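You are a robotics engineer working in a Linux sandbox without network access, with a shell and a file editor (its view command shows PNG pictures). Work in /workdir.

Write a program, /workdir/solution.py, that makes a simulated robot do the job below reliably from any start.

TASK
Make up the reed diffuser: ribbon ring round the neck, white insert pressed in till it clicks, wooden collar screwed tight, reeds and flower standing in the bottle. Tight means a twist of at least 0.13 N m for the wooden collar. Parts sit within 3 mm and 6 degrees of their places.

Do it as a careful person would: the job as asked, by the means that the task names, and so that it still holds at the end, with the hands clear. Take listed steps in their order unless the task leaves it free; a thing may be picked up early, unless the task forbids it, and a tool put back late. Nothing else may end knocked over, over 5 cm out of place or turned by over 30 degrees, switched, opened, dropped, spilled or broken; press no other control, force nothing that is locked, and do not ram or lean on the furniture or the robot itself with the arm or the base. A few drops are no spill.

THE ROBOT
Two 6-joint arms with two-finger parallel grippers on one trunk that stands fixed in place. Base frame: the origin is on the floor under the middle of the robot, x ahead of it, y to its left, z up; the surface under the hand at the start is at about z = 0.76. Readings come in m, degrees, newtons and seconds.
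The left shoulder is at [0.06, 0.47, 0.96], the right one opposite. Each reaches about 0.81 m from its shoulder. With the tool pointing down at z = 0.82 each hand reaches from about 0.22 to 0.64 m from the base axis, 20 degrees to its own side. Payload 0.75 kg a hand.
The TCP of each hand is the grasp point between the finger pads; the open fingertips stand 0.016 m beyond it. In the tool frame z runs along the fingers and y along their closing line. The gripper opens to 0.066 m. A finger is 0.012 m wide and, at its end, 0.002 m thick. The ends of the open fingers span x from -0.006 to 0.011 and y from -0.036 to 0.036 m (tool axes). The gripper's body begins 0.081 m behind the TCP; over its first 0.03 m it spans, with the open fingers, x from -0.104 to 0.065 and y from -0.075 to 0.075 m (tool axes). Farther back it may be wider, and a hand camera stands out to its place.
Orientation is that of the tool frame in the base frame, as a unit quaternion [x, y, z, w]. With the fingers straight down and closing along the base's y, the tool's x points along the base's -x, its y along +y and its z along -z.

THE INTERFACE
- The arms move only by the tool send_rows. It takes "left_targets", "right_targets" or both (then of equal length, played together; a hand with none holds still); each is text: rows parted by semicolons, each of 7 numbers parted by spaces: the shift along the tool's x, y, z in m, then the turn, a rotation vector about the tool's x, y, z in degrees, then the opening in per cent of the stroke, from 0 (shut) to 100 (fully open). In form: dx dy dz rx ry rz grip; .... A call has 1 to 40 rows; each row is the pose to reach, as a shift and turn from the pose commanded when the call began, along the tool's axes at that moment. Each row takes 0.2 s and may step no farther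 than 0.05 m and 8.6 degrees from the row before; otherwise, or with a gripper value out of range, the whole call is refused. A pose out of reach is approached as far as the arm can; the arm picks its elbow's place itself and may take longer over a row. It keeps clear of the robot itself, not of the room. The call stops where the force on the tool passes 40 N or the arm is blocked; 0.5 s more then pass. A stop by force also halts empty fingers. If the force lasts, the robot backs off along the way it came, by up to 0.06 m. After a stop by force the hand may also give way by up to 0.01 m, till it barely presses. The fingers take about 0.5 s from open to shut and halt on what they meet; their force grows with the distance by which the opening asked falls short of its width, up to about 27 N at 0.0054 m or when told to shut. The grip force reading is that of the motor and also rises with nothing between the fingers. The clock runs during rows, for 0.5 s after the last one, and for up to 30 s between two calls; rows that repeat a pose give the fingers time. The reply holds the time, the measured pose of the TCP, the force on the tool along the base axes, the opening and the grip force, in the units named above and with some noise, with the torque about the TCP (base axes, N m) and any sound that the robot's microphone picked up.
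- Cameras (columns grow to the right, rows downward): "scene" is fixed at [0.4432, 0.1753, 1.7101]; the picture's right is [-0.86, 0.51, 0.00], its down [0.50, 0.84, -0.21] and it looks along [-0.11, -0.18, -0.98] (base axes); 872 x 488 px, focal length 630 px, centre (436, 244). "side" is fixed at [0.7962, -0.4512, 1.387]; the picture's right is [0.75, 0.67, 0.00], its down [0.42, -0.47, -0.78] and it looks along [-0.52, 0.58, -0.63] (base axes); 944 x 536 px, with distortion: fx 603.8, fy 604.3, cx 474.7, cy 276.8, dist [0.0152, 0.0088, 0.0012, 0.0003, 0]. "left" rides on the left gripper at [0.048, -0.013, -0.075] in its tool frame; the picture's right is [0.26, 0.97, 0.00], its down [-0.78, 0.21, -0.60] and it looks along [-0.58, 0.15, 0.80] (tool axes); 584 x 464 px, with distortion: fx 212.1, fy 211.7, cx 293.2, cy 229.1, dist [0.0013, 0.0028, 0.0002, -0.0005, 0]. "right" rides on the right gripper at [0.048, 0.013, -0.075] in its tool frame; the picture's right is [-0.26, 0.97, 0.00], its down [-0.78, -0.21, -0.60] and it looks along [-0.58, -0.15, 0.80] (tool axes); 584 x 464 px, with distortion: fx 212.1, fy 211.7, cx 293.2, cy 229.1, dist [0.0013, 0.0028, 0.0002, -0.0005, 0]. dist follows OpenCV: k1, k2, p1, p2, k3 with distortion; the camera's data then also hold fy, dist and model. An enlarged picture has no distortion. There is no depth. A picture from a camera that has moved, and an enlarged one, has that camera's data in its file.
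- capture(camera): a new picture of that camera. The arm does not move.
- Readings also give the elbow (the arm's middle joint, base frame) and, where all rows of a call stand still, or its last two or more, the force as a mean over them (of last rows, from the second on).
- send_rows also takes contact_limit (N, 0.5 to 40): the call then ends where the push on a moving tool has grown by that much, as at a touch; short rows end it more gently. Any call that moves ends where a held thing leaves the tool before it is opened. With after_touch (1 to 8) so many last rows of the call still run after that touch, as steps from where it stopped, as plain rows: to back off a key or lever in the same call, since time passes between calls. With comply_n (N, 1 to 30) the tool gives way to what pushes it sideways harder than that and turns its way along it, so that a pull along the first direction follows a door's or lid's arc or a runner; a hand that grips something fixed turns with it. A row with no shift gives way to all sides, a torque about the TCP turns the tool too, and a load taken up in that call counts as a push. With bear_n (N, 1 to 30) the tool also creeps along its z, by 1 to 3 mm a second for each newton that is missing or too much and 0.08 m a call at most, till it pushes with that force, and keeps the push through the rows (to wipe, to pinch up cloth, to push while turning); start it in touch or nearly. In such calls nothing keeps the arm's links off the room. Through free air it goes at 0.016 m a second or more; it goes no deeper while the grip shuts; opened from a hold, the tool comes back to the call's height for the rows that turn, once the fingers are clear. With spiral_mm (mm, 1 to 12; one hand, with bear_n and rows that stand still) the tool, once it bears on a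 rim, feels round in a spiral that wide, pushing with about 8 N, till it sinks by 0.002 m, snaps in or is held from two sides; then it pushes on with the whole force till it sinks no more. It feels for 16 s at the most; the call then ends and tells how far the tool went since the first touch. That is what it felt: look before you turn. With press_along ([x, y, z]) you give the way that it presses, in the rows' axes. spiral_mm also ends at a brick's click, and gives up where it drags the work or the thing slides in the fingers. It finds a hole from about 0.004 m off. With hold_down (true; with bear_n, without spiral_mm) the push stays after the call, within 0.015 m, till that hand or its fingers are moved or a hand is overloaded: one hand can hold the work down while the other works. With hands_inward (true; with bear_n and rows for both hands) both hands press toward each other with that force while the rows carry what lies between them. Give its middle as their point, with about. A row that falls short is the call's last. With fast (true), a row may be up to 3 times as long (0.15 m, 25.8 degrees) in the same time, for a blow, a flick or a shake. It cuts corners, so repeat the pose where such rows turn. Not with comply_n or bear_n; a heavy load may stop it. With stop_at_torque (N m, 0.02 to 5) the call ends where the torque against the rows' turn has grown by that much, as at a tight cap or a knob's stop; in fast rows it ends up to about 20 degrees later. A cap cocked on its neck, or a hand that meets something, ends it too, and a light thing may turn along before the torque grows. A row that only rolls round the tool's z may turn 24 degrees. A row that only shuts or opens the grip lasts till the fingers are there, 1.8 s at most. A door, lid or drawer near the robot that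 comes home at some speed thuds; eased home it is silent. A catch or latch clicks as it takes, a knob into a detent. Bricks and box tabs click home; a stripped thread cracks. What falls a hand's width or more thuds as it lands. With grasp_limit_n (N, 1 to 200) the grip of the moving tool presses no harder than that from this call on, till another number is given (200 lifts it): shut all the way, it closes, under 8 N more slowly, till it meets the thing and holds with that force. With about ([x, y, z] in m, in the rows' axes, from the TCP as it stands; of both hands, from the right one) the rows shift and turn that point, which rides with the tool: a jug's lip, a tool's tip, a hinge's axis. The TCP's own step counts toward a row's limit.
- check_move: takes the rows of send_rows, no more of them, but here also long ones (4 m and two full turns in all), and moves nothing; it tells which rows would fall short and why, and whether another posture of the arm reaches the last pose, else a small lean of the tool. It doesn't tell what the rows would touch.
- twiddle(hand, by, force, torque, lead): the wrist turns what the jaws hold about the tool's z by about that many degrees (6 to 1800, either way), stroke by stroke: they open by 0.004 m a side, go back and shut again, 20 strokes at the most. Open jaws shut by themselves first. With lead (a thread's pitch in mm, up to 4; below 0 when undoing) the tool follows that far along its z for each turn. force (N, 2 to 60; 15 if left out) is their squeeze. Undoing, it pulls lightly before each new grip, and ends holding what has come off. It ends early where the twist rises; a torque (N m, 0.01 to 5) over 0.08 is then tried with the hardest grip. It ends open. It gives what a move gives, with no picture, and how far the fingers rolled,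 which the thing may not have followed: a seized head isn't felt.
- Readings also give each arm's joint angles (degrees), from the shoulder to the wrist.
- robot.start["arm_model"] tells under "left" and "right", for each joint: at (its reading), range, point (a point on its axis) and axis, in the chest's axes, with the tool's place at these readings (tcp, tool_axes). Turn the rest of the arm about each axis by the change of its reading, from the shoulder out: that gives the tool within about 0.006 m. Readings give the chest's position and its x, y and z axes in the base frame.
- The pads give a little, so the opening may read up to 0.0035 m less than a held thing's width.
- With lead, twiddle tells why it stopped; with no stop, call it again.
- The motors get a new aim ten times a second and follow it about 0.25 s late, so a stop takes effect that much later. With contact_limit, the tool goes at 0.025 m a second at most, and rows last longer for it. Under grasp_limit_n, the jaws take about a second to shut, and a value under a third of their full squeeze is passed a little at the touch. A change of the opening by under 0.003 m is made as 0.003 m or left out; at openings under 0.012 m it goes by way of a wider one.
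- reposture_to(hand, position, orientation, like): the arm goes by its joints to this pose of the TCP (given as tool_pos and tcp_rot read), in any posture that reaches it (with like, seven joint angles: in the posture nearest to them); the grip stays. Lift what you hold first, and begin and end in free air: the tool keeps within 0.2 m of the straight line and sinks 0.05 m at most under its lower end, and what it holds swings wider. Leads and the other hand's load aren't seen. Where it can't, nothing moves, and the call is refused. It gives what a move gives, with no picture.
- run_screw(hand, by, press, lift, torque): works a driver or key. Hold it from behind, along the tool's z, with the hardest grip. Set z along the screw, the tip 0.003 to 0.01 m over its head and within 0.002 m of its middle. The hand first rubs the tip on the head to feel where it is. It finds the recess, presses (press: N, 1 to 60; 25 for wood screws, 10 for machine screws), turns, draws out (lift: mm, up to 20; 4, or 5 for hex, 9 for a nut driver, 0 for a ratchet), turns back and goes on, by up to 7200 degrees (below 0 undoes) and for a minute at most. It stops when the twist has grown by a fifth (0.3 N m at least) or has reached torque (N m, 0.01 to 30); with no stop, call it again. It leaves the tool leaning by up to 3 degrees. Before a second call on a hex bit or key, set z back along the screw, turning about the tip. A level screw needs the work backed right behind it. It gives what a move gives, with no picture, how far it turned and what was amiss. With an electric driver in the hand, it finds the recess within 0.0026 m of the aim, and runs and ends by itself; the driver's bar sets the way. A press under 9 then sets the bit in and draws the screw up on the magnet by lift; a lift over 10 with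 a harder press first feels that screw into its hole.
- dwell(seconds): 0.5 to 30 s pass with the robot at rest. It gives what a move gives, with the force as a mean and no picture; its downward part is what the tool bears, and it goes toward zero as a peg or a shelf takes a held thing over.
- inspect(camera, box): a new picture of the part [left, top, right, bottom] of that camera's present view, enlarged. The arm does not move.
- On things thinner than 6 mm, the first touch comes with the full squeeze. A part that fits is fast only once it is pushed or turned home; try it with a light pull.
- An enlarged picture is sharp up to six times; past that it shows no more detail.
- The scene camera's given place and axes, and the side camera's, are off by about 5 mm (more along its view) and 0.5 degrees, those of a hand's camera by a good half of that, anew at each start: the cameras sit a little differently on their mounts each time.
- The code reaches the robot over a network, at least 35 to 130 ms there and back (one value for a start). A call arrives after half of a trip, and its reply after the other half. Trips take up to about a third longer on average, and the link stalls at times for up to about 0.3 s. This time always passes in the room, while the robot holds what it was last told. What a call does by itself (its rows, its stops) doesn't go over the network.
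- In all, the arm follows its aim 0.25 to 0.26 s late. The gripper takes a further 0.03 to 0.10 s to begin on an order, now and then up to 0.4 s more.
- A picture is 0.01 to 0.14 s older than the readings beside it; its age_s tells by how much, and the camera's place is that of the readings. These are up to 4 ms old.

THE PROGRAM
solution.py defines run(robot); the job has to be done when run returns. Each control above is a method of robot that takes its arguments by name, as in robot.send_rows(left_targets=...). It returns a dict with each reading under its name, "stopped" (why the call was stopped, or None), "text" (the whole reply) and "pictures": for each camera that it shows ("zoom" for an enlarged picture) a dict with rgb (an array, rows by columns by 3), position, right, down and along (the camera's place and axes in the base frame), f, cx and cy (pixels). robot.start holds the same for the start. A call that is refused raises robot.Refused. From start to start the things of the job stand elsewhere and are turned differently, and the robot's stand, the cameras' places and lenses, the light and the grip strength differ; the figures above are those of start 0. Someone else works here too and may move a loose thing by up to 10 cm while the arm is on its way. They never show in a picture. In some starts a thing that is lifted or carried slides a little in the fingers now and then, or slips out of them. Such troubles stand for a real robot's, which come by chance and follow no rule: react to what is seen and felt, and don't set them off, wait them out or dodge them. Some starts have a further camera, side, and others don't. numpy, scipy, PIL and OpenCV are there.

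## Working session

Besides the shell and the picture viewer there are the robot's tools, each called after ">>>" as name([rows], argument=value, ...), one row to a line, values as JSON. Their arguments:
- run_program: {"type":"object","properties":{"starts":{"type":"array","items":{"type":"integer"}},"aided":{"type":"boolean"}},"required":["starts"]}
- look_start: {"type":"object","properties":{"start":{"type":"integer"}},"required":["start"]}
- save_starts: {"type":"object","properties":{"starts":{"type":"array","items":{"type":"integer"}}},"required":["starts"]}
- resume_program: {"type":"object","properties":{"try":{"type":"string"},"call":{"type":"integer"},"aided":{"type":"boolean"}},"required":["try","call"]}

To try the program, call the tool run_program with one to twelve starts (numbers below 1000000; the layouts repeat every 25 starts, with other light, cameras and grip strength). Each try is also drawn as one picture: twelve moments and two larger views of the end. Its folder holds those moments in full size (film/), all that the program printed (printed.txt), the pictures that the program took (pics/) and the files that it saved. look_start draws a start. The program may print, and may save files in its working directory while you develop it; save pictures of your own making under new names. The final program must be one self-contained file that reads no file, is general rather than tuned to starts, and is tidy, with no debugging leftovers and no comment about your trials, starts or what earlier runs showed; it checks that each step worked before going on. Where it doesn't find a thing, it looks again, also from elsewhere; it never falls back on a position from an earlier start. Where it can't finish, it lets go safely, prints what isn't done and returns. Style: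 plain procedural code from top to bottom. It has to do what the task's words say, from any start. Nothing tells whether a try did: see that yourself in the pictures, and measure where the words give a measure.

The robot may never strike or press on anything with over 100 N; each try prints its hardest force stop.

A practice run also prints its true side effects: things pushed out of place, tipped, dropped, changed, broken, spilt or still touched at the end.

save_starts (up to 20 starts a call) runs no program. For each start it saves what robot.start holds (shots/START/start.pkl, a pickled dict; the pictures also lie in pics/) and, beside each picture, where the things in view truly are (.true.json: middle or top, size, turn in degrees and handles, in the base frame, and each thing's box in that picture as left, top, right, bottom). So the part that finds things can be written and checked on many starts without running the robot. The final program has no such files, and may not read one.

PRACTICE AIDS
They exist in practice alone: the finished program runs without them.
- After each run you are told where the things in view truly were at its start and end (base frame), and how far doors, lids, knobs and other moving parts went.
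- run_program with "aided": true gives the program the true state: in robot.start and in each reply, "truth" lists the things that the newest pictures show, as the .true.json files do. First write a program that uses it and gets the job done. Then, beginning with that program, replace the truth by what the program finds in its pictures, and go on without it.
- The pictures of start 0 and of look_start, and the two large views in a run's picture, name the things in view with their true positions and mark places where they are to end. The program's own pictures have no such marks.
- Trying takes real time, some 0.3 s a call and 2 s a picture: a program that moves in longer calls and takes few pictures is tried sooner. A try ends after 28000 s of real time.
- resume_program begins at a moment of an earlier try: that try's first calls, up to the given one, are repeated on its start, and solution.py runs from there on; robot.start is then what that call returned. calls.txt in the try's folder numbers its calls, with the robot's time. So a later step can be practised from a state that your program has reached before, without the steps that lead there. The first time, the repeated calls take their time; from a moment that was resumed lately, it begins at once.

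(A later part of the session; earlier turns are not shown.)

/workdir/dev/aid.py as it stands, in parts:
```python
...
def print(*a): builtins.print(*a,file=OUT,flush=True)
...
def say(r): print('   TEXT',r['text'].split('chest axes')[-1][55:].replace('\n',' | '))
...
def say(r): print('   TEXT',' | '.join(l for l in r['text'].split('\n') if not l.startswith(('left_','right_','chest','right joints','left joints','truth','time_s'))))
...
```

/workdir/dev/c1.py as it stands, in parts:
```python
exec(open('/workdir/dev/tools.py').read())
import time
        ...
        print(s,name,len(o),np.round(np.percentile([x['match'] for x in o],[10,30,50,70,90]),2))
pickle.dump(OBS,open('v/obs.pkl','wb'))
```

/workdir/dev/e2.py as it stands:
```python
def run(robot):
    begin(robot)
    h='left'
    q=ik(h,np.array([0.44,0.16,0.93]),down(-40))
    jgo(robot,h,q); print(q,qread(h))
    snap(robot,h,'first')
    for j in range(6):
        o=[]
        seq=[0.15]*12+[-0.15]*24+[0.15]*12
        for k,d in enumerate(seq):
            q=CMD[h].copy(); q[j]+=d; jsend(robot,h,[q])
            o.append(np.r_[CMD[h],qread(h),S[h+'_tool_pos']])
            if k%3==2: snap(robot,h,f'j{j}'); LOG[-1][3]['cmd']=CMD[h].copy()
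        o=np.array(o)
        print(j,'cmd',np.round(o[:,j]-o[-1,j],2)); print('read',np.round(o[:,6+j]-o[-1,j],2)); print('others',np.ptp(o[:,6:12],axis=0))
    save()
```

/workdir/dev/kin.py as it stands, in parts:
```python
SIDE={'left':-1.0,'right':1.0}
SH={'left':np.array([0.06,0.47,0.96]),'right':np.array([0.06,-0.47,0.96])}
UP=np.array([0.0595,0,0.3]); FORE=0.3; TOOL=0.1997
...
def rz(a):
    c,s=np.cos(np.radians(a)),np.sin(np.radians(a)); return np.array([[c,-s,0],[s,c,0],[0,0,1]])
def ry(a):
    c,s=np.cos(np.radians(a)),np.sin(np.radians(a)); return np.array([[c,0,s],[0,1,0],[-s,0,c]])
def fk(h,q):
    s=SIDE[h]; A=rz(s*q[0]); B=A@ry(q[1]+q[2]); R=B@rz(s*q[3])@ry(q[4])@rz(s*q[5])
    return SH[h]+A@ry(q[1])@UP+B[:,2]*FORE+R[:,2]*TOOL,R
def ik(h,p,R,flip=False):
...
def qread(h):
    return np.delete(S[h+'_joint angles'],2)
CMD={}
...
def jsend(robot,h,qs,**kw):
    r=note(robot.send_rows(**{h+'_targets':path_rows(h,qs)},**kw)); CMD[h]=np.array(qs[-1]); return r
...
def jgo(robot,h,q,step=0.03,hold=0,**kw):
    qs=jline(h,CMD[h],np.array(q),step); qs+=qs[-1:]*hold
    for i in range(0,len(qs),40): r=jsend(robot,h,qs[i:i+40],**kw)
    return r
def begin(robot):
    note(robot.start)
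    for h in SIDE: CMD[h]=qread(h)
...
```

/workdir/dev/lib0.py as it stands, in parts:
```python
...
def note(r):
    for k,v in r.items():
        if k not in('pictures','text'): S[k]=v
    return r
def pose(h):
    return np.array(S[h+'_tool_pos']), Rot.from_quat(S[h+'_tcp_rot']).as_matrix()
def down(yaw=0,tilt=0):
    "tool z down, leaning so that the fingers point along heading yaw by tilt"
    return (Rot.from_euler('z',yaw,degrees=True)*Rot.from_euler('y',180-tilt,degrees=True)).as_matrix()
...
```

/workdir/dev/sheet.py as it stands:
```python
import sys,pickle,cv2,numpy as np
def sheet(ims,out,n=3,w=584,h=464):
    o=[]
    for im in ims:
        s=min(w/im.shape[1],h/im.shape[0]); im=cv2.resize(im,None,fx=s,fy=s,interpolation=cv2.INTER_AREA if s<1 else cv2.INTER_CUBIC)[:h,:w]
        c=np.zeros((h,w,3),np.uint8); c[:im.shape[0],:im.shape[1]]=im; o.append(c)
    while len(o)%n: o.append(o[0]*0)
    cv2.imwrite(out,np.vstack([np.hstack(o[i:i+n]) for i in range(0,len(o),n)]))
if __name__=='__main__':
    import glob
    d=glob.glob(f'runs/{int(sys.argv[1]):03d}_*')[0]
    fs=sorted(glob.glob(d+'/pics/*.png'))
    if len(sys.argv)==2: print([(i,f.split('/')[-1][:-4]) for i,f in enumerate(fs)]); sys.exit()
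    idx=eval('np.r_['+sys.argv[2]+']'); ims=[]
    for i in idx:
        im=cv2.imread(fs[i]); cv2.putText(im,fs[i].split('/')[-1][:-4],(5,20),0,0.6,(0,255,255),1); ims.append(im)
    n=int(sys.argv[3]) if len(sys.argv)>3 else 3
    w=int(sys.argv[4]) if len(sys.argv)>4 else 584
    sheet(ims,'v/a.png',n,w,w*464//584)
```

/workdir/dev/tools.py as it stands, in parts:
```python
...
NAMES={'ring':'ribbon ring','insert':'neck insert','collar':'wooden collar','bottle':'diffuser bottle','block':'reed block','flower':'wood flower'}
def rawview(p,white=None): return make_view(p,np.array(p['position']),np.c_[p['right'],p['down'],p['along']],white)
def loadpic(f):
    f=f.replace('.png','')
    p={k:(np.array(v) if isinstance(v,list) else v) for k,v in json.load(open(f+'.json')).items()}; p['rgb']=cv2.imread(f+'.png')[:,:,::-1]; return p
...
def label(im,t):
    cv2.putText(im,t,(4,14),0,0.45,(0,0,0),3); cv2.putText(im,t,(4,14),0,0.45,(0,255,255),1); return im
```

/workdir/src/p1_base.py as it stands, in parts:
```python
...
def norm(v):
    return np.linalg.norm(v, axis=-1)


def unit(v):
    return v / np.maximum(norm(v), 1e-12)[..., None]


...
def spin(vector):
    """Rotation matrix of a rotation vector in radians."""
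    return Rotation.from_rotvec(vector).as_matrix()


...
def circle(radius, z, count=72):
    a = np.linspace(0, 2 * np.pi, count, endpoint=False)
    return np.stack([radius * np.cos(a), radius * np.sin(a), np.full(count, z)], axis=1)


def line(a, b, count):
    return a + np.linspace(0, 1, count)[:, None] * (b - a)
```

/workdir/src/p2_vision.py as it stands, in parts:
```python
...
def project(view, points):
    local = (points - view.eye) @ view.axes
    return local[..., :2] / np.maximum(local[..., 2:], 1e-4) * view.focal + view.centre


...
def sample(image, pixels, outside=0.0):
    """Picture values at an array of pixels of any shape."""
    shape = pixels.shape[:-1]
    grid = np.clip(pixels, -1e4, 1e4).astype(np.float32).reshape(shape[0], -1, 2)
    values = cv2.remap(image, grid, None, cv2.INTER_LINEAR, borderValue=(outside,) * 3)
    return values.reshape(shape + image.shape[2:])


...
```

```bash
cd /workdir && cat > dev/c2.py <<'EOF'
exec(open('/workdir/dev/tools.py').read())
exec(open('/workdir/dev/kin.py').read().split('CMD={}')[0])
Rot=Rotation
OBS=pickle.load(open('v/obs.pkl','rb'))
def chain(h,q,base=np.zeros(3)):
    s=SIDE[h]; A=spin(base)@rz(s*q[0]); B=A@ry(q[1]+q[2]); R=B@rz(s*q[3])@ry(q[4])@rz(s*q[5])
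    el=A@ry(q[1])@UP; wr=el+B[:,2]*FORE; tcp=wr+R[:,2]*TOOL
    return SH[h]+tcp,R,(el,wr,tcp,A[:,1],B[:,2]*s,(B@rz(s*q[3]))[:,1])
def grav(h,q):
    _,R,(el,wr,tcp,ay,a4,a5)=chain(h,q); g=-Z; hand=wr+0.09*R[:,2]
    t2=np.cross(0.9*el*0.6+1.0*(el+wr)/2+1.0*hand,g)@ay*9.8; t3=np.cross(1.0*(wr-el)/2+1.0*(hand-el),g)@ay*9.8
    return np.array([0,t2,t3,np.cross(hand-wr,g)@a4*9.8,np.cross(hand-wr,g)@a5*9.8,0])
def prep(o):
    S=o['S']; h=o['hand']; o['p']=np.array(S[h+'_tool_pos']); o['q']=np.delete(S[h+'_joint angles'],2)
    o['p0'],o['R0'],_=chain(h,o['q']); o['g']=grav(h,o['q'])
    o['m']=(o['place']-o['eye'])@o['axes']; o['M']=o['axes'].T@o['faxes']
    o['me']=(o['eye']-o['p0'])@o['R0']; o['mA']=o['R0'].T@o['axes']
    C=np.linalg.inv(o['sharp']+np.diag([1,1,1,10,10,1e6 if o['name']!='block' else 10]))[:3,:3]
    d=o['axes'].T@C@o['axes']; u=unit(o['m']); D=norm(o['m'])
    d=d+np.eye(3)*0.0003**2+np.outer(u,u)*(0.01*D)**2
    o['W']=np.linalg.cholesky(np.linalg.inv(d)).T
N=['ring','insert','collar']
def model(x,o,use):
    h=o['hand']; a=x[:26] if h=='left' else x[26:52]; a=a*use
    q=o['q']+a[:6]+a[18:24]*o['g']
    p,R,_=chain(h,q,np.radians(a[12:15])); p=p+a[15:18]/1000
    E=p+R@(o['me']+a[6:9]/1000); A=R@o['mA']@spin(np.radians(a[9:12]))
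    return E,A
def res(x,obs,use,prior,raw=False):
    out=[]
    for o in obs:
        E,A=model(x,o,use); i=N.index(o['name']); P=o['true']+np.r_[x[52+2*i:54+2*i],0]/1000
        d=(P-E)@A-o['m']
        if raw: u=unit(o['m']); out.append([norm(d-u*(d@u))*1000,d@u/norm(o['m'])*100])
        else: out.append(o['W']@d)
    return np.array(out) if raw else np.r_[np.ravel(out),x/prior]
pr=np.r_[[3]*6,[3]*3,[0.5]*3,[1]*3,[5]*3,[0.5]*6,1,1]; prior=np.r_[pr,pr,[0.5]*6]
if __name__=='__main__':
  for s,obs in OBS.items():
    obs=[o for o in obs if o['name'] in N and o['match']>0.9 and o['count']>50 and o['score']>0.5]
    for o in obs: prep(o)
    for nm,u in (('joints+mount',[1]*12+[0]*14),('+sag',[1]*12+[0]*6+[1]*8),('+base',[1]*18+[0]*8),('all',[1]*26)):
        u=np.array(u)
        r=least_squares(res,np.zeros(58),args=(obs,u,prior),loss='soft_l1',f_scale=2,max_nfev=15)
        e=res(r.x,obs,u,prior,True)
        print(s,nm,len(obs),'cost %.0f'%r.cost,'lat',np.percentile(e[:,0],[50,90]).round(2),'depth%',[np.median([x[1] for x,o in zip(e,obs) if o['name']==n]).round(2) for n in N])
        if nm in('all','+sag'):
            for k in(0,26): a=r.x[k:k+26]*u; print('    q',a[:6].round(1),'mt',a[6:9].round(1),a[9:12].round(2),'base',a[12:15].round(2),a[15:18].round(1),'sag',a[19:23].round(2))
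EOF
time python dev/c2.py
```

```text
0 joints+mount 54 cost 71 lat [0.8  1.53] depth% [np.float64(-3.3), np.float64(-0.26), np.float64(-1.81)]
0 +sag 54 cost 53 lat [0.59 1.17] depth% [np.float64(-3.28), np.float64(-0.15), np.float64(-1.73)]
    q [ 1.6 -0.1  1.1 -3.4 -0.7  1.7] mt [ 3.5 -0.3  0.9] [-0.4  -0.1  -0.16] base [0. 0. 0.] [-0. -0.  0.] sag [ 0.02 -0.31  0.31  0.71]
    q [-0.1  1.6 -0.2 -0.3  1.4  0.8] mt [ 0.6 -4.  -1.8] [ 0.38 -0.11  0.06] base [ 0.  0. -0.] [-0. -0.  0.] sag [-0.06 -0.18 -0.33 -0.26]
0 +base 54 cost 35 lat [0.57 0.92] depth% [np.float64(-2.67), np.float64(0.17), np.float64(-1.25)]
0 all 54 cost 34 lat [0.41 0.83] depth% [np.float64(-3.26), np.float64(0.04), np.float64(-1.36)]
    q [ 0.9 -1.   0.2 -3.7 -0.5  1.5] mt [ 1.8 -0.5 -0.1] [-0.16  0.06 -0.21] base [ 0.09  1.16 -0.48] [-1.1  0.3  0.2] sag [ 0.01 -0.14  0.05  0.34]
    q [-0.1  0.6  0.  -0.3  1.2  0.3] mt [ 0.4 -2.5 -0.9] [ 0.37 -0.48  0.27] base [-0.23  0.57 -0.04] [0.4 0.3 1.2] sag [-0.04 -0.16 -0.25 -0.01]
4 joints+mount 68 cost 68 lat [0.65 1.21] depth% [np.float64(-3.57), np.float64(-0.44), np.float64(-2.02)]
4 +sag 68 cost 58 lat [0.56 1.04] depth% [np.float64(-3.57), np.float64(-0.4), np.float64(-2.02)]
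    q [-0.   0.9 -0.9 -0.2  1.4 -0.3] mt [ 0.2 -4.   2.1] [ 0.18 -0.1   0.01] base [0. 0. 0.] [0. 0. 0.] sag [-0.03 -0.03 -0.18 -0.01]
    q [-0.7  0.8 -0.4  0.9  1.2 -1.1] mt [-0.3 -1.1  2.2] [-0.11 -0.11 -0.15] base [ 0. -0. -0.] [ 0.  0. -0.] sag [-0.01 -0.07 -0.55  0.14]
4 +base 68 cost 47 lat [0.47 0.78] depth% [np.float64(-3.49), np.float64(-0.38), np.float64(-1.88)]
4 all 68 cost 45 lat [0.45 0.81] depth% [np.float64(-3.43), np.float64(-0.17), np.float64(-1.78)]
    q [-0.   0.6 -0.5 -0.2  1.4  0.1] mt [-0.1 -3.4  1.4] [ 0.26 -0.31  0.26] base [ 0.   0.3 -0. ] [ 1.2  1.3 -1.3] sag [-0.04 -0.1  -0.4  -0.01]
    q [-0.3  0.6 -0.   0.8  1.  -0.9] mt [ 0.6 -0.6  2.2] [-0.21 -0.14 -0.13] base [-0.18 -0.5  -0.1 ] [ 1.6 -0.8 -0.7] sag [-0.02 -0.08 -0.5  -0.12]
6 joints+mount 46 cost 62 lat [0.82 1.79] depth% [np.float64(-1.79), np.float64(-0.78), np.float64(-1.25)]
6 +sag 46 cost 50 lat [0.75 1.55] depth% [np.float64(-2.06), np.float64(-0.71), np.float64(-1.39)]
    q [ 2.3 -0.6 -0.1 -5.8 -1.6 -1.1] mt [-0.5 -0.3  0.8] [ 0.38 -0.03  0.05] base [ 0.  0. -0.] [0. 0. 0.] sag [0.08 0.08 0.35 0.46]
    q [-0.7  0.4  1.   1.1  0.1  3.9] mt [ 0.3 -2.6 -1.5] [ 0.28 -0.04  0.17] base [ 0. -0. -0.] [-0.  0.  0.] sag [ 0.   -0.22 -0.33  0.32]
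6 +base 46 cost 59 lat [0.83 1.96] depth% [np.float64(-2.38), np.float64(-0.57), np.float64(-1.46)]
6 all 46 cost 40 lat [0.74 1.74] depth% [np.float64(-2.04), np.float64(-0.63), np.float64(-1.25)]
    q [ 1.7 -1.4  0.7 -5.9 -1.5 -1.2] mt [ 0.5 -0.1 -0.7] [ 0.27 -0.07  0.01] base [ 0.56  0.61 -0.18] [-2.4 -5.1  0. ] sag [ 0.08 -0.08  0.1   0.43]
    q [-0.4  1.2  0.7  1.1  0.1  3.9] mt [-0.1 -2.7 -1.3] [ 0.33 -0.04  0.17] base [ 0.02 -0.34 -0.04] [ 0.7 -3.5  1.2] sag [-0.02 -0.22 -0.38  0.33]
9 joints+mount 54 cost 65 lat [0.77 1.95] depth% [np.float64(-1.63), np.float64(-0.45), np.float64(-1.48)]
9 +sag 54 cost 61 lat [0.74 1.64] depth% [np.float64(-1.64), np.float64(-0.46), np.float64(-1.47)]
    q [ 1.1  0.8 -1.5 -2.1 -0.1  1.3] mt [ 0.1  4.7 -2.9] [-0.07  0.22  0.01] base [-0. -0. -0.] [0. 0. 0.] sag [-0.    0.16 -0.05 -0.18]
    q [-0.7 -0.2 -1.2  1.5  0.9 -2.5] mt [ 0.8 -0.7  0.1] [0.11 0.15 0.07] base [-0. -0.  0.] [-0.  0. -0.] sag [ 0.03  0.23  0.13 -0.28]
9 +base 54 cost 56 lat [0.77 1.68] depth% [np.float64(-1.49), np.float64(-0.18), np.float64(-1.14)]
9 all 54 cost 57 lat [0.73 1.66] depth% [np.float64(-1.14), np.float64(-0.06), np.float64(-1.1)]
    q [ 0.6 -0.3 -0.6 -2.2 -0.2  0.9] mt [ 0.2  2.  -1.2] [-0.21  0.74 -0.29] base [ 0.3   0.58 -0.36] [-0.9  0.5  0.7] sag [-0.03  0.07 -0.04 -0.11]
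    q [-0.4 -1.  -0.7  1.5  0.9 -2.3] mt [ 0.7 -0.6 -0.2] [ 0.15  0.23 -0.11] base [-0.57  0.32 -0.24] [-0.1 -0.8 -0.2] sag [ 0.02  0.14 -0.02 -0.22]
real	1m25.552s
user	1m43.124s
sys	0m0.167s
```

```bash
cd /workdir
python - <<'EOF'
exec(open('/workdir/dev/tools.py').read())
allt={}
for s in range(20):
    T={}
    for f in glob.glob(f'shots/{s}/pics/*.true.json'):
        for t in json.load(open(f))['things']: T[t['name']]=t
    mine=[t for n,t in T.items() if n in NAMES.values()]
    tag=T.get('35 dollar hang tag'); 
    if tag is None: print(s,'no tag'); continue
    o=np.array(tag['centre'])*[1,1,0]
    print(s,'tag',o[:2],tag['yaw'],'parts rel x %.2f..%.2f y %.2f..%.2f'%(min(t['centre'][0] for t in mine)-o[0],max(t['centre'][0] for t in mine)-o[0],min(t['centre'][1] for t in mine)-o[1],max(t['centre'][1] for t in mine)-o[1]))
    for n,t in T.items():
        if n not in NAMES.values() and n!='reed': allt.setdefault(n,[]).append(np.r_[np.array(t['centre'])-o,t['size'],t['foot_top_z'][1] if 'foot_top_z' in t else 0,t.get('yaw',0)])
for n,a in allt.items():
    a=np.array(a)
    if a[:,0].min()<0.42: print(n,len(a),'x %.2f..%.2f y %.2f..%.2f'%(a[:,0].min(),a[:,0].max(),a[:,1].min(),a[:,1].max()),a[0,3:6],'top',a[:,6].max(),a[0,7])
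EOF
```

```text
0 tag [0.395 0.287] 180.0 parts rel x -0.09..0.12 y -0.43..-0.08
1 no tag
2 tag [0.392 0.348] 175.0 parts rel x -0.14..0.05 y -0.48..-0.10
3 tag [0.445 0.237] 180.0 parts rel x -0.05..0.13 y -0.46..-0.06
4 tag [0.345 0.337] 180.0 parts rel x -0.02..0.14 y -0.46..-0.10
5 tag [0.345 0.237] 180.0 parts rel x -0.08..0.12 y -0.42..-0.10
6 tag [0.345 0.337] 180.0 parts rel x -0.05..0.10 y -0.42..-0.10Traceback (most recent call last):
  File "<stdin>", line 13, in <module>
KeyError: 'size'
```

```bash
cd /workdir && python - <<'EOF'
exec(open('/workdir/dev/tools.py').read())
allt={}
for s in range(20):
    T={}
    for f in glob.glob(f'shots/{s}/pics/*.true.json'):
        for t in json.load(open(f))['things']: T[t['name']]=t
    mine=[t for n,t in T.items() if n in NAMES.values()]
    tag=T.get('35 dollar hang tag'); 
    if tag is None: continue
    o=np.array(tag['centre'])*[1,1,0]
    if s>6: print(s,'tag',o[:2],'parts rel x %.2f..%.2f y %.2f..%.2f'%(min(t['centre'][0] for t in mine)-o[0],max(t['centre'][0] for t in mine)-o[0],min(t['centre'][1] for t in mine)-o[1],max(t['centre'][1] for t in mine)-o[1]))
    for n,t in T.items():
        if n not in NAMES.values() and n!='reed': allt.setdefault(n,[]).append(np.r_[np.array(t['centre'])-o,t.get('size',[0,0,0]),t['foot_top_z'][1] if 'foot_top_z' in t else 0,t.get('yaw',0)])
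for n,a in allt.items():
    a=np.array(a)
    if a[:,0].min()<0.42: print(n,len(a),'x %.2f..%.2f y %.2f..%.2f'%(a[:,0].min(),a[:,0].max(),a[:,1].min(),a[:,1].max()),a[0,3:6],'top',a[:,6].max(),a[0,7])
EOF
```

```text
7 tag [0.295 0.287] parts rel x -0.02..0.22 y -0.49..-0.06
8 tag [0.295 0.287] parts rel x -0.01..0.13 y -0.46..-0.12
9 tag [0.295 0.287] parts rel x -0.05..0.08 y -0.41..-0.10
10 tag [0.345 0.137] parts rel x -0.06..0.23 y -0.42..-0.15
11 tag [0.345 0.237] parts rel x -0.06..0.12 y -0.45..-0.08
12 tag [0.295 0.287] parts rel x 0.02..0.14 y -0.49..-0.16
13 tag [0.295 0.237] parts rel x -0.07..0.11 y -0.41..-0.15
14 tag [0.345 0.237] parts rel x -0.01..0.14 y -0.40..-0.13
15 tag [0.445 0.437] parts rel x -0.07..0.13 y -0.37..-0.14
16 tag [0.395 0.387] parts rel x -0.08..0.10 y -0.46..-0.16
17 tag [0.345 0.237] parts rel x -0.07..0.13 y -0.52..-0.13
18 tag [0.395 0.387] parts rel x -0.05..0.15 y -0.48..-0.15
19 tag [0.395 0.187] parts rel x -0.06..0.13 y -0.47..-0.15
25 dollar hang tag 16 x -0.15..-0.06 y 0.00..0.04 [0.04  0.001 0.094] top 0.761 177.0
35 dollar hang tag 19 x 0.00..0.00 y 0.00..0.00 [0.04  0.001 0.094] top 0.761 180.0
50 dollar hang tag 18 x 0.06..0.06 y -0.00..0.00 [0.04  0.001 0.094] top 0.761 -177.0
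fern gift bow 18 x 0.21..0.31 y -0.10..-0.06 [0.092 0.06  0.13 ] top 1.052 -88.0
fern gift bag front handle 17 x 0.23..0.33 y -0.09..-0.05 [0.075 0.041 0.144] top 1.076 -88.0
fern gift bag back handle 8 x 0.28..0.37 y -0.09..-0.05 [0.075 0.044 0.156] top 1.089 -90.0
bottle cap 6 x 0.35..0.35 y -0.05..-0.05 [0.036 0.036 0.033] top 0.931 -83.0
clear cap 9 x 0.26..0.36 y -0.13..-0.09 [0.032 0.032 0.041] top 0.954 -85.0
tape roll 2 x 0.32..0.32 y -0.62..-0.62 [0.043 0.043 0.019] top 0.779 -90.0
packed bath pouf 7 x 0.30..0.30 y -0.07..-0.07 [0.09  0.047 0.11 ] top 0.87 -86.0
tape backing 1 x 0.23..0.23 y -0.72..-0.72 [0. 0. 0.] top 0.0 0.0
```

```bash
cd /workdir && python - <<'EOF'
exec(open('/workdir/dev/tools.py').read())
ims=[]
for s in range(20):
    T={}
    for f in glob.glob(f'shots/{s}/pics/*.true.json'):
        for t in json.load(open(f))['things']: T[t['name']]=t
    b=T.get('fern gift bow')
    if b:
        c=np.array(b['centre'][:2]); d={k:norm(np.array(T[n]['centre'][:2])-c) for k,n in NAMES.items() if n in T}
        k=min(d,key=d.get); print(s,c,k,round(d[k],3),'bottle',round(d.get('bottle',0),3),end=' | ')
    v=rawview(loadpic(f'shots/{s}/pics/000_scene'))
    x,y=np.meshgrid(np.arange(0.9,0.1,-0.0025),np.arange(0.5,-0.5,-0.0025),indexing='ij')
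    im=sample(v.image,project(v,np.stack([x,y,0*x+TABLE],-1)))
    ims.append(label(np.ascontiguousarray(np.clip(im[:,:,::-1]*190,0,255).astype('u1')),str(s)))
sheet(ims,'v/a.png',5,400,320)
EOF
```

```text
0 [0.703 0.191] insert 0.207 bottle 0.285 | 2 [0.603 0.291] flower 0.163 bottle 0.265 | 3 [0.753 0.141] insert 0.237 bottle 0.358 | 4 [0.653 0.241] bottle 0.226 bottle 0.226 | 5 [0.653 0.141] collar 0.215 bottle 0.272 | 6 [0.653 0.241] ring 0.213 bottle 0.297 | 7 [0.603 0.191] collar 0.261 bottle 0.317 | 8 [0.603 0.191] collar 0.223 bottle 0.361 | 9 [0.603 0.191] insert 0.261 bottle 0.299 | 10 [0.653 0.041] bottle 0.179 bottle 0.179 | 11 [0.653 0.141] collar 0.187 bottle 0.23 | 12 [0.603 0.191] collar 0.196 bottle 0.292 | 13 [0.603 0.141] bottle 0.26 bottle 0.26 | 14 [0.653 0.141] ring 0.185 bottle 0.22 | 16 [0.703 0.291] collar 0.263 bottle 0.429 | 17 [0.653 0.141] ring 0.184 bottle 0.394 | 18 [0.703 0.291] flower 0.212 bottle 0.372 | 19 [0.703 0.091] insert 0.185 bottle 0.228 | 
```

View /workdir/v/a.png

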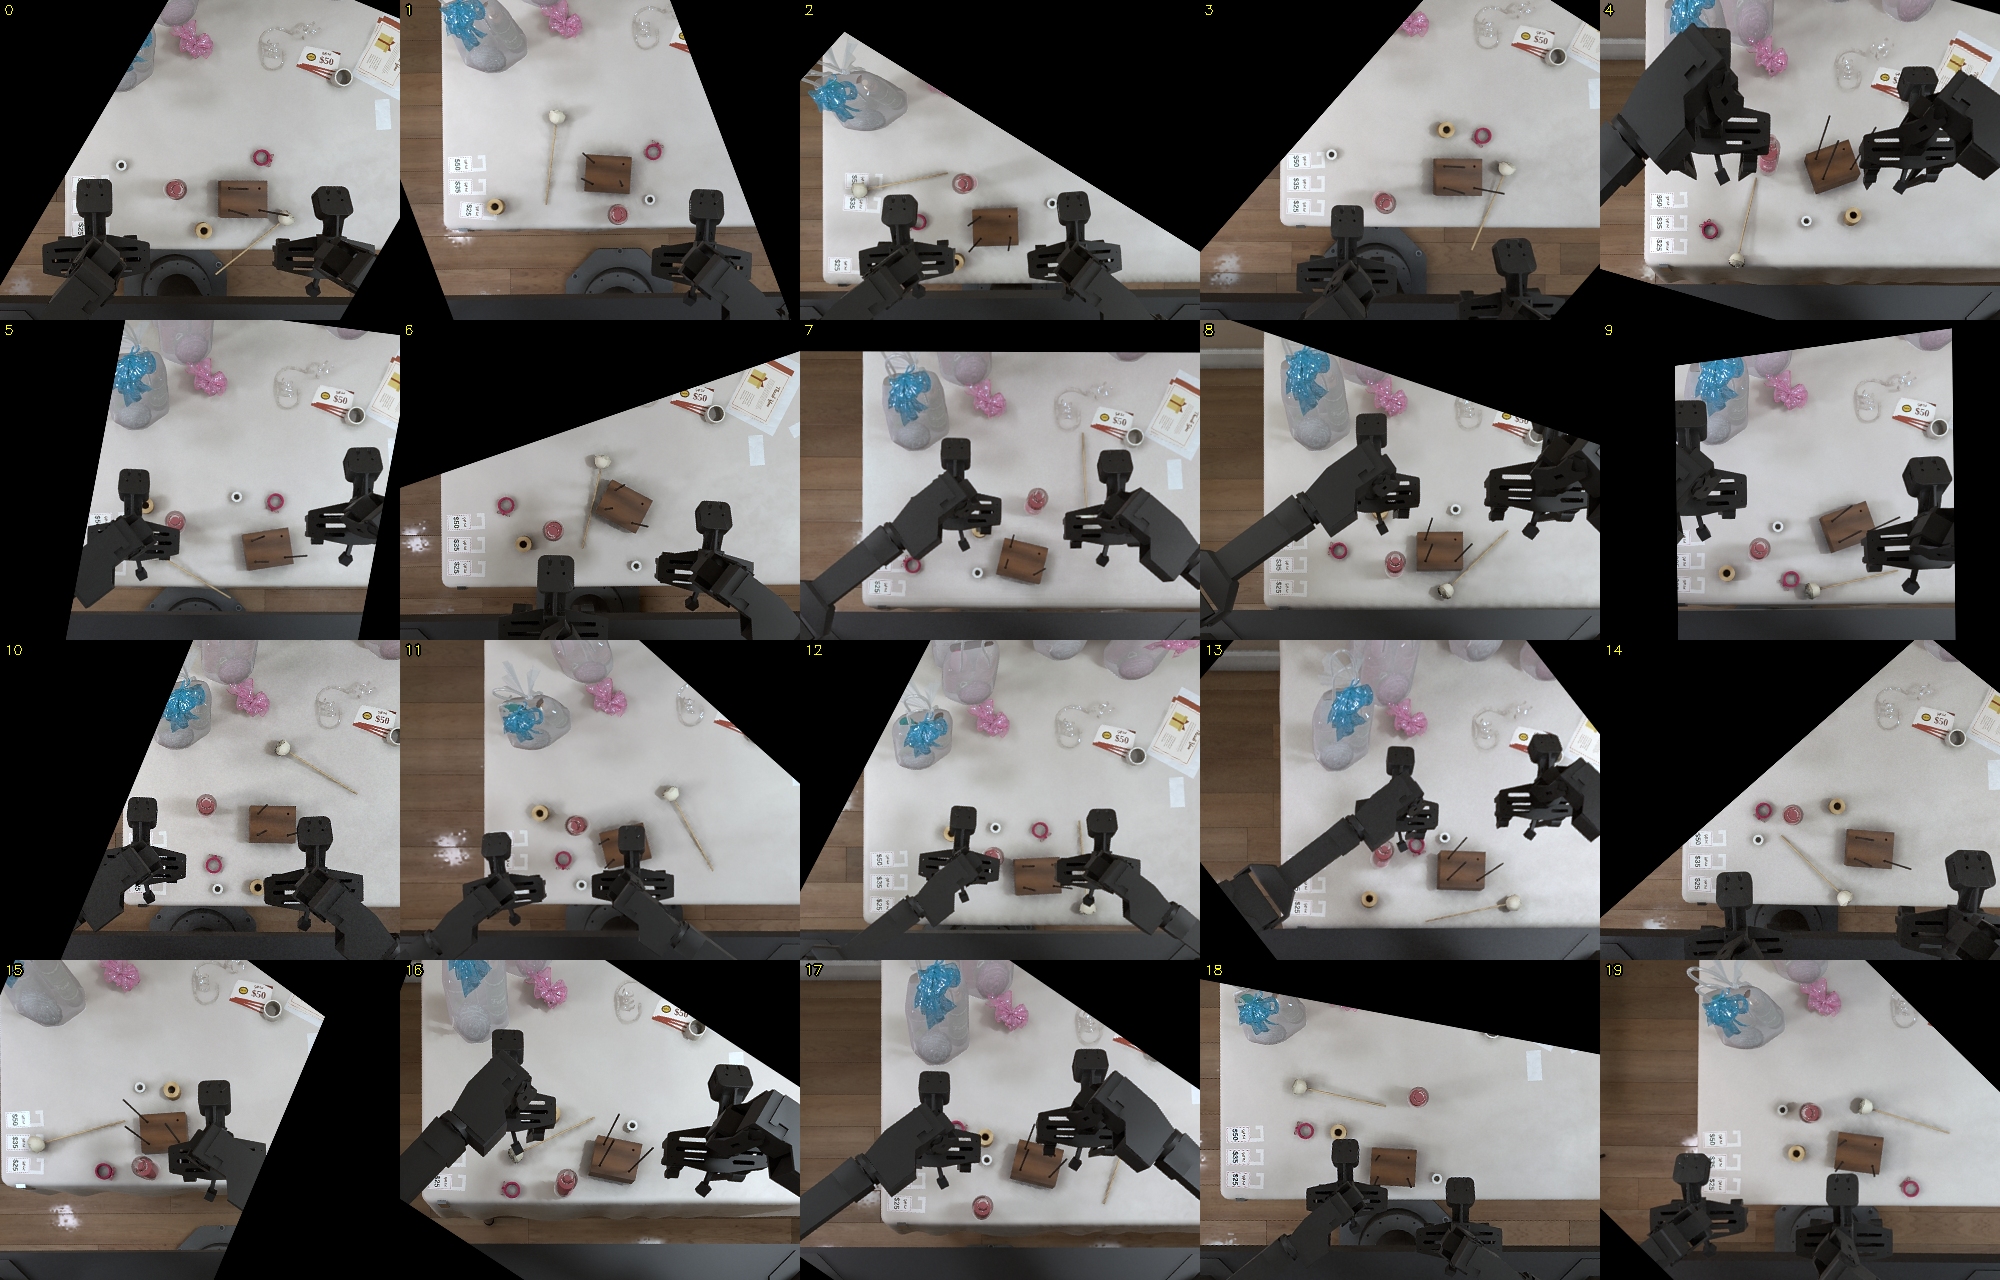

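```bash
cd /workdir && python - <<'EOF'
import pickle
for s in range(0,20,3):
    S=pickle.load(open(f'shots/{s}/start.pkl','rb')); print(S['chest position'],S['chest axes'][2],S['arm_model']['left']['tcp'] if 0 else '',list(S['pictures']))
print(S['pictures']['left']['position'],S['pictures']['left']['right'],S['pictures']['left'].keys())
EOF
cat > dev/e10.py <<'EOF'
def run(robot):
    begin(robot); rng=np.random.default_rng(0); D=[]
    jgo(robot,'right',ik('right',np.array([0.33,-0.5,1.12]),down(0,20)))
    h='left'
    for P,R in(([0.45,0.15,0.96],down(-45,0)),([0.5,0.25,0.93],down(-30,25))):
        q0=ik(h,np.array(P),R)
        r=note(robot.reposture_to(hand=h,position=list(P),orientation=list(Rot.from_matrix(R).as_quat()),like=list(np.insert(q0,2,0)))); CMD[h]=q0
        print('repost',S['time_s'],(qread(h)-q0).round(1)); say(r)
        for js in ([0],[2],[3],[4],[3,4]):
            for n,back in((1,2.0),(3,2.0),(6,3.0)):
                if js==[2]: back*=2
                E=[]
                for k in range(6):
                    e=np.zeros(6); e[js]=1
                    q=q0+e*rng.uniform(-0.4,0.4,6)
                    qs=[q-e*back]*2+[q-e*back*(1-(i+1)/n) for i in range(n)]
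                    jsend(robot,h,qs); E.append(np.r_[(pose(h)[0]-fk(h,q)[0])*1000,qread(h)-q])
                E=np.array(E); print(js,n,'sd mm',E[:,:3].std(0).round(2),'mean q',E[:,3:].mean(0).round(1),'sd q',E[:,3:].std(0).round(2))
        for k in range(14):
            q=CMD[h]+[0,0.25,0,0,0,0]; jsend(robot,h,[q]); print('plunge',pose(h)[0],qread(h),(qread(h)-q).round(1),S[h+'_wrist_force'])
EOF
cat dev/lib0.py dev/kin.py dev/aid.py dev/e10.py > solution.py
```

```text
[0.0002, -0.0, 0.96] [0.0, 0.0, 1.0]  ['scene', 'right', 'left', 'side']
[0.0001, 0.0001, 0.9601] [0.0, 0.0, 1.0]  ['scene', 'right', 'left', 'side']
[0.0001, -0.0, 0.9602] [0.0, 0.0, 1.0]  ['scene', 'right', 'left', 'side']
[0.0, 0.0002, 0.9601] [0.0, 0.0, 1.0]  ['scene', 'right', 'left', 'side']
[-0.0001, 0.0, 0.9601] [0.0, 0.0, 1.0]  ['scene', 'right', 'left', 'side']
[-0.0001, -0.0001, 0.9599] [0.0, 0.0, 1.0]  ['scene', 'right', 'left', 'side']
[-0.0, -0.0, 0.9599] [0.0, 0.0, 1.0]  ['scene', 'right', 'left', 'side']
[0.2904 0.0863 1.0848] [-0.2513  0.9679  0.0112] dict_keys(['position', 'right', 'down', 'along', 'f', 'cx', 'cy', 'fy', 'dist', 'model', 'age_s', 'rgb'])
```

>>> run_program(starts=[0], aided=true)

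```text
start 0: the program crashed; ended at 215 s after 138 calls; force stops 0; side effects: none; picture: runs/015_start0/film.png
truly, at the start (base frame, m): diffuser bottle middle [0.439, 0.083, 0.819], turned -46.0 degrees; ribbon ring middle [0.516, -0.139, 0.764], turned -17.0 degrees; reed middle [0.389, -0.047, 0.859], turned -90.0 degrees; reed middle [0.389, -0.123, 0.859], turned -90.0 degrees; reed middle [0.441, -0.047, 0.859], turned -90.0 degrees; wood flower middle [0.302, -0.114, 0.765], turned 39.0 degrees; neck insert middle [0.497, 0.21, 0.766], turned -7.0 degrees; wooden collar middle [0.338, 0.009, 0.772], turned 29.0 degrees; reed block middle [0.415, -0.085, 0.777], turned -90.0 degrees; 25 dollar hang tag middle [0.338, 0.287, 0.76], turned 177.0 degrees; 35 dollar hang tag middle [0.395, 0.287, 0.76], turned 180.0 degrees; 50 dollar hang tag middle [0.452, 0.287, 0.76], turned -177.0 degrees; fern gift bow middle [0.703, 0.191, 0.986], turned -88.0 degrees; fern gift bag front handle middle [0.721, 0.195, 1.003], turned -88.0 degrees; fern gift bag back handle middle [0.767, 0.2, 1.009], turned -90.0 degrees; bottle cap middle [0.744, 0.234, 0.914], turned -83.0 degrees
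truly, at the end (base frame, m): diffuser bottle middle [0.439, 0.083, 0.819], turned -46.0 degrees; ribbon ring middle [0.516, -0.139, 0.764], turned -17.0 degrees; reed middle [0.389, -0.047, 0.859], turned -90.0 degrees; reed middle [0.389, -0.123, 0.859], turned -90.0 degrees; reed middle [0.441, -0.047, 0.859], turned -90.0 degrees; wood flower middle [0.302, -0.114, 0.765], turned 39.0 degrees; neck insert middle [0.497, 0.21, 0.766], turned -7.0 degrees; wooden collar middle [0.338, 0.009, 0.772], turned 29.0 degrees; 50 dollar hang tag middle [0.452, 0.287, 0.76], turned -177.0 degrees; 35 dollar hang tag middle [0.395, 0.287, 0.76], turned 180.0 degrees; packed bath pouf middle [0.696, 0.217, 0.815], turned -86.0 degrees; 25 dollar hang tag middle [0.338, 0.287, 0.76], turned 177.0 degrees; fern gift bow middle [0.703, 0.191, 0.986], turned -88.0 degrees; bottle cap middle [0.744, 0.234, 0.914], turned -83.0 degrees; fern gift bag middle [0.736, 0.201, 0.861]; fern gift bag front handle middle [0.721, 0.195, 1.003], turned -88.0 degrees
Traceback (most recent call last):
  File "solution.py", line 157, in run
    jsend(robot,h,qs); E.append(np.r_[(pose(h)[0]-fk(h,q)[0])*1000,qread(h)-q])
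    ~~~~~^^^^^^^^^^^^
  File "solution.py", line 82, in jsend
    r=note(robot.send_rows(**{h+'_targets':path_rows(h,qs)},**kw)); CMD[h]=np.array(qs[-1]); return r
           ~~~~~~~~~~~~~~~^^^^^^^^^^^^^^^^^^^^^^^^^^^^^^^^^^^^^^^
Refused: row 1 steps farther than a row can; nothing moved
```

```bash
cd /workdir && cat runs/015_start0/out.txt | cut -c1-200
```

```text
repost 5.4 [ 0.   0.3  0.9 -0.   0.3  0.2]
   TEXT 
[0] 1 sd mm [0.26 0.27 0.15] mean q [ 0.   0.5  0.7 -0.  -0.3  0.1] sd q [0.09 0.04 0.04 0.08 0.   0.05]
[0] 3 sd mm [0.3  0.64 0.1 ] mean q [-0.1  0.6  0.6 -0.  -0.1  0. ] sd q [0.09 0.04 0.09 0.06 0.16 0.11]
[0] 6 sd mm [0.65 0.38 0.17] mean q [-0.   0.7  0.5 -0.  -0.   0.1] sd q [0.08 0.   0.05 0.07 0.12 0.06]
[2] 1 sd mm [0.65 0.63 1.06] mean q [ 0.1  0.7 -0.1 -0.   0.1 -0.1] sd q [0.05 0.05 0.17 0.05 0.07 0.  ]
[2] 3 sd mm [0.44 0.28 0.73] mean q [ 0.   0.8  0.1  0.  -0.  -0.1] sd q [0.   0.   0.12 0.07 0.06 0.  ]
[2] 6 sd mm [0.51 0.29 0.88] mean q [ 0.   0.8  0.1 -0.  -0.  -0.1] sd q [0.   0.   0.18 0.06 0.07 0.  ]
[3] 1 sd mm [0.26 0.19 0.08] mean q [ 0.   0.8  0.3 -0.3  0.1 -0. ] sd q [0.   0.05 0.   0.07 0.07 0.05]
[3] 3 sd mm [0.23 0.3  0.22] mean q [ 0.   0.9  0.3 -0.2  0.1 -0. ] sd q [0.   0.   0.   0.1  0.   0.09]
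[3] 6 sd mm [0.21 0.11 0.19] mean q [ 0.   0.9  0.3 -0.3  0.1 -0. ] sd q [0.   0.   0.04 0.06 0.07 0.09]
[4] 1 sd mm [0.32 0.23 0.07] mean q [ 0.   0.9  0.3 -0.1 -0.1  0. ] sd q [0.   0.05 0.04 0.05 0.12 0.  ]
[4] 3 sd mm [0.52 0.43 0.08] mean q [ 0.   0.9  0.4 -0.1 -0.3  0. ] sd q [0.   0.04 0.05 0.05 0.18 0.  ]
[4] 6 sd mm [0.53 0.4  0.16] mean q [ 0.   0.9  0.5 -0.1 -0.3  0. ] sd q [0.   0.   0.04 0.   0.2  0.  ]
[3, 4] 1 sd mm [0.34 0.22 0.38] mean q [ 0.   0.9  0.4 -0.2 -0.1  0. ] sd q [0.   0.   0.09 0.14 0.11 0.08]
[3, 4] 3 sd mm [0.36 0.38 0.24] mean q [ 0.   0.9  0.4 -0.3 -0.1  0. ] sd q [0.   0.   0.05 0.03 0.16 0.07]
[3, 4] 6 sd mm [0.38 0.2  0.15] mean q [ 0.   0.9  0.5 -0.1 -0.2  0. ] sd q [0.   0.   0.04 0.08 0.12 0.04]
plunge [0.45   0.1507 0.9494] [39.4 31.9 64.6 -0.2 84.5 -5.6] [ 0.   0.6  0.5 -0.2 -0.2  0. ] [3.7, -4.0, 2.8]
plunge [0.4486 0.1506 0.9479] [39.4 32.1 64.5  0.1 84.8 -5.6] [0.  0.6 0.4 0.1 0.1 0. ] [-9.1, 7.3, -2.5]
plunge [0.4488 0.1507 0.9476] [39.4 32.1 64.5  0.  84.7 -5.6] [ 0.   0.3  0.4 -0.   0.   0. ] [-3.7, 3.1, 1.2]
plunge [0.4488 0.151  0.9431] [39.4 32.7 64.5  0.  84.8 -5.6] [ 0.   0.7  0.4 -0.   0.1  0. ] [-9.9, 7.2, -1.9]
plunge [0.4487 0.1511 0.9431] [39.4 32.7 64.5  0.  84.8 -5.6] [ 0.   0.4  0.4 -0.   0.1  0. ] [-3.1, 2.5, 0.9]
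plunge [0.4485 0.1513 0.9394] [39.4 33.1 64.5  0.  84.9 -5.6] [ 0.   0.6  0.4 -0.   0.2  0. ] [-9.1, 7.0, -2.6]
plunge [0.4487 0.1512 0.9394] [39.4 33.1 64.5  0.  84.8 -5.6] [ 0.   0.3  0.4 -0.   0.1  0. ] [-3.0, 2.7, 1.3]
plunge [0.4489 0.1508 0.937 ] [39.4 33.4 64.5  0.  84.7 -5.6] [ 0.   0.4  0.4 -0.   0.   0. ] [-5.3, 5.1, -0.7]
plunge [0.4491 0.151  0.9359] [39.4 33.5 64.5  0.  84.7 -5.6] [ 0.   0.2  0.4 -0.   0.   0. ] [0.0, -0.1, 3.1]
plunge [0.4491 0.1508 0.9332] [39.4 33.8 64.5  0.  84.6 -5.6] [ 0.   0.3  0.4 -0.  -0.1  0. ] [-3.1, 2.5, 1.7]
plunge [0.449  0.1507 0.9303] [39.4 34.2 64.5  0.  84.6 -5.6] [ 0.   0.4  0.4 -0.  -0.1  0. ] [-5.5, 4.4, -0.5]
plunge [0.4487 0.151  0.9277] [39.4 34.5 64.5  0.  84.6 -5.6] [ 0.   0.5  0.4 -0.  -0.1  0. ] [-4.1, 4.3, 0.9]
plunge [0.4484 0.1512 0.9253] [39.4 34.7 64.5  0.  84.7 -5.6] [ 0.   0.4  0.4 -0.   0.   0. ] [-5.3, 5.8, -1.0]
plunge [0.4486 0.1509 0.9243] [39.4 34.8 64.5  0.  84.6 -5.6] [ 0.   0.3  0.4 -0.  -0.1  0. ] [-4.2, 3.4, 1.0]
repost 168.1 [ 0.   1.8 -0.1  0.1  0.6 -0.2]
   TEXT 
[0] 1 sd mm [0.17 0.57 0.33] mean q [ 0.   1.6  0.1 -0.1  0.5  0.1] sd q [0.12 0.05 0.04 0.17 0.11 0.23]
[0] 3 sd mm [0.28 0.71 0.5 ] mean q [-0.2  1.4  0.4  0.   0.2 -0.1] sd q [0.1  0.05 0.   0.12 0.14 0.15]
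[0] 6 sd mm [0.3  0.2  0.44] mean q [-0.1  1.2  0.5 -0.   0.1  0.1] sd q [0.04 0.07 0.   0.08 0.07 0.11]
[2] 1 sd mm [0.59 0.47 0.64] mean q [ 0.   1.1 -0.1 -0.1  0.2  0.1] sd q [0.09 0.05 0.19 0.19 0.23 0.21]
[2] 3 sd mm [0.36 0.15 0.53] mean q [ 0.1  1.   0.1 -0.2  0.1  0.1] sd q [0.04 0.04 0.06 0.17 0.07 0.21]
```

```bash
cd /workdir
python - <<'EOF'
exec(open('/workdir/dev/tools.py').read())
for s in range(20):
    S=pickle.load(open(f'shots/{s}/start.pkl','rb')); print(S['left_tool_pos'],S['right_tool_pos'],end=';')
print()
log=pickle.load(open('runs/006_start0/log.pkl','rb'))
for t in log[:2]:
    p=t[2]; print({k:v for k,v in p.items() if k!='rgb'})
# bench edge from side and scene pictures
p=loadpic('runs/007_start0/pics/'+sorted(os.listdir('runs/007_start0/pics'))[0][:-5]) 
log=pickle.load(open('runs/007_start0/log.pkl','rb'))
ims=[]
for k in (0,2):
    v=rawview(log[k][2]); im=np.ascontiguousarray(np.clip(v.image[:,:,::-1]*300,0,255).astype('u1'))
    for x,z,c in((0.17,0.833,(0,255,0)),(0.20,0.833,(0,0,255))):
        P=project(v,line(np.array([x,-0.4,z]),np.array([x,0.5,z]),20))
        for q in P: cv2.circle(im,tuple(q.astype(int)),2,c,-1)
    for q in project(v,line(np.array([0,0,0.83]),np.array([0,0,1.3]),20)): cv2.circle(im,tuple(q.astype(int)),2,(255,255,0),-1)
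    ims.append(im)
sheet(ims,'v/a.png',2,900,510)
EOF
```

```text
[0.3449, 0.2364, 1.0762] [0.3305, -0.1224, 1.0102];[0.3452, 0.6954, 1.0693] [0.2982, -0.1901, 1.0907];[0.3259, 0.136, 1.01] [0.322, -0.1443, 1.0099];[0.3243, 0.1401, 1.044] [0.2736, -0.0919, 1.071];[0.3054, 0.1791, 1.1039] [0.333, -0.1154, 1.0104];[0.3294, 0.1266, 1.0103] [0.3498, -0.2272, 1.0443];[0.2649, 0.1158, 1.0923] [0.3259, -0.1341, 1.01];[0.341, 0.0875, 1.0326] [0.3149, -0.1602, 1.0545];[0.3457, 0.069, 1.0087] [0.3099, -0.1703, 1.1138];[0.353, 0.2237, 1.0711] [0.2747, -0.0882, 1.0737];[0.3383, 0.0993, 1.0095] [0.305, -0.1773, 1.0723];[0.3208, 0.147, 1.01] [0.3387, -0.0963, 1.0323];[0.3294, 0.127, 1.01] [0.3267, -0.1324, 1.03];[0.3468, 0.0641, 1.0088] [0.3685, -0.1955, 1.0103];[0.2633, 0.1201, 1.0773] [0.3066, -0.1756, 1.1093];[0.3022, 0.2889, 1.1391] [0.3447, -0.0721, 1.0091];[0.3555, 0.2184, 1.0105] [0.2744, -0.0885, 1.0567];[0.3255, 0.137, 1.0102] [0.3389, -0.0973, 1.0355];[0.3385, 0.0998, 1.0098] [0.2716, -0.0978, 1.0619];[0.3384, 0.1001, 1.0096] [0.3191, -0.1509, 1.0404];
{'position': array([0.3981, 0.1078, 1.0142]), 'right': array([0.4971, 0.8677, 0.0016]), 'down': array([ 0.6944, -0.399 ,  0.5988]), 'along': array([ 0.5203, -0.2966, -0.8009]), 'f': 212.1, 'cx': 293.2, 'cy': 229.1, 'fy': 211.7, 'dist': array([ 0.0013,  0.0028,  0.0002, -0.0005,  0.    ]), 'model': 'radial', 'age_s': 0.039}
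{'position': array([0.3981, 0.1078, 1.0141]), 'right': array([0.4971, 0.8677, 0.0016]), 'down': array([ 0.6944, -0.399 ,  0.5988]), 'along': array([ 0.5203, -0.2965, -0.8009]), 'f': 648.1, 'cx': 299.9, 'cy': 465.3, 'age_s': 0.029}
```

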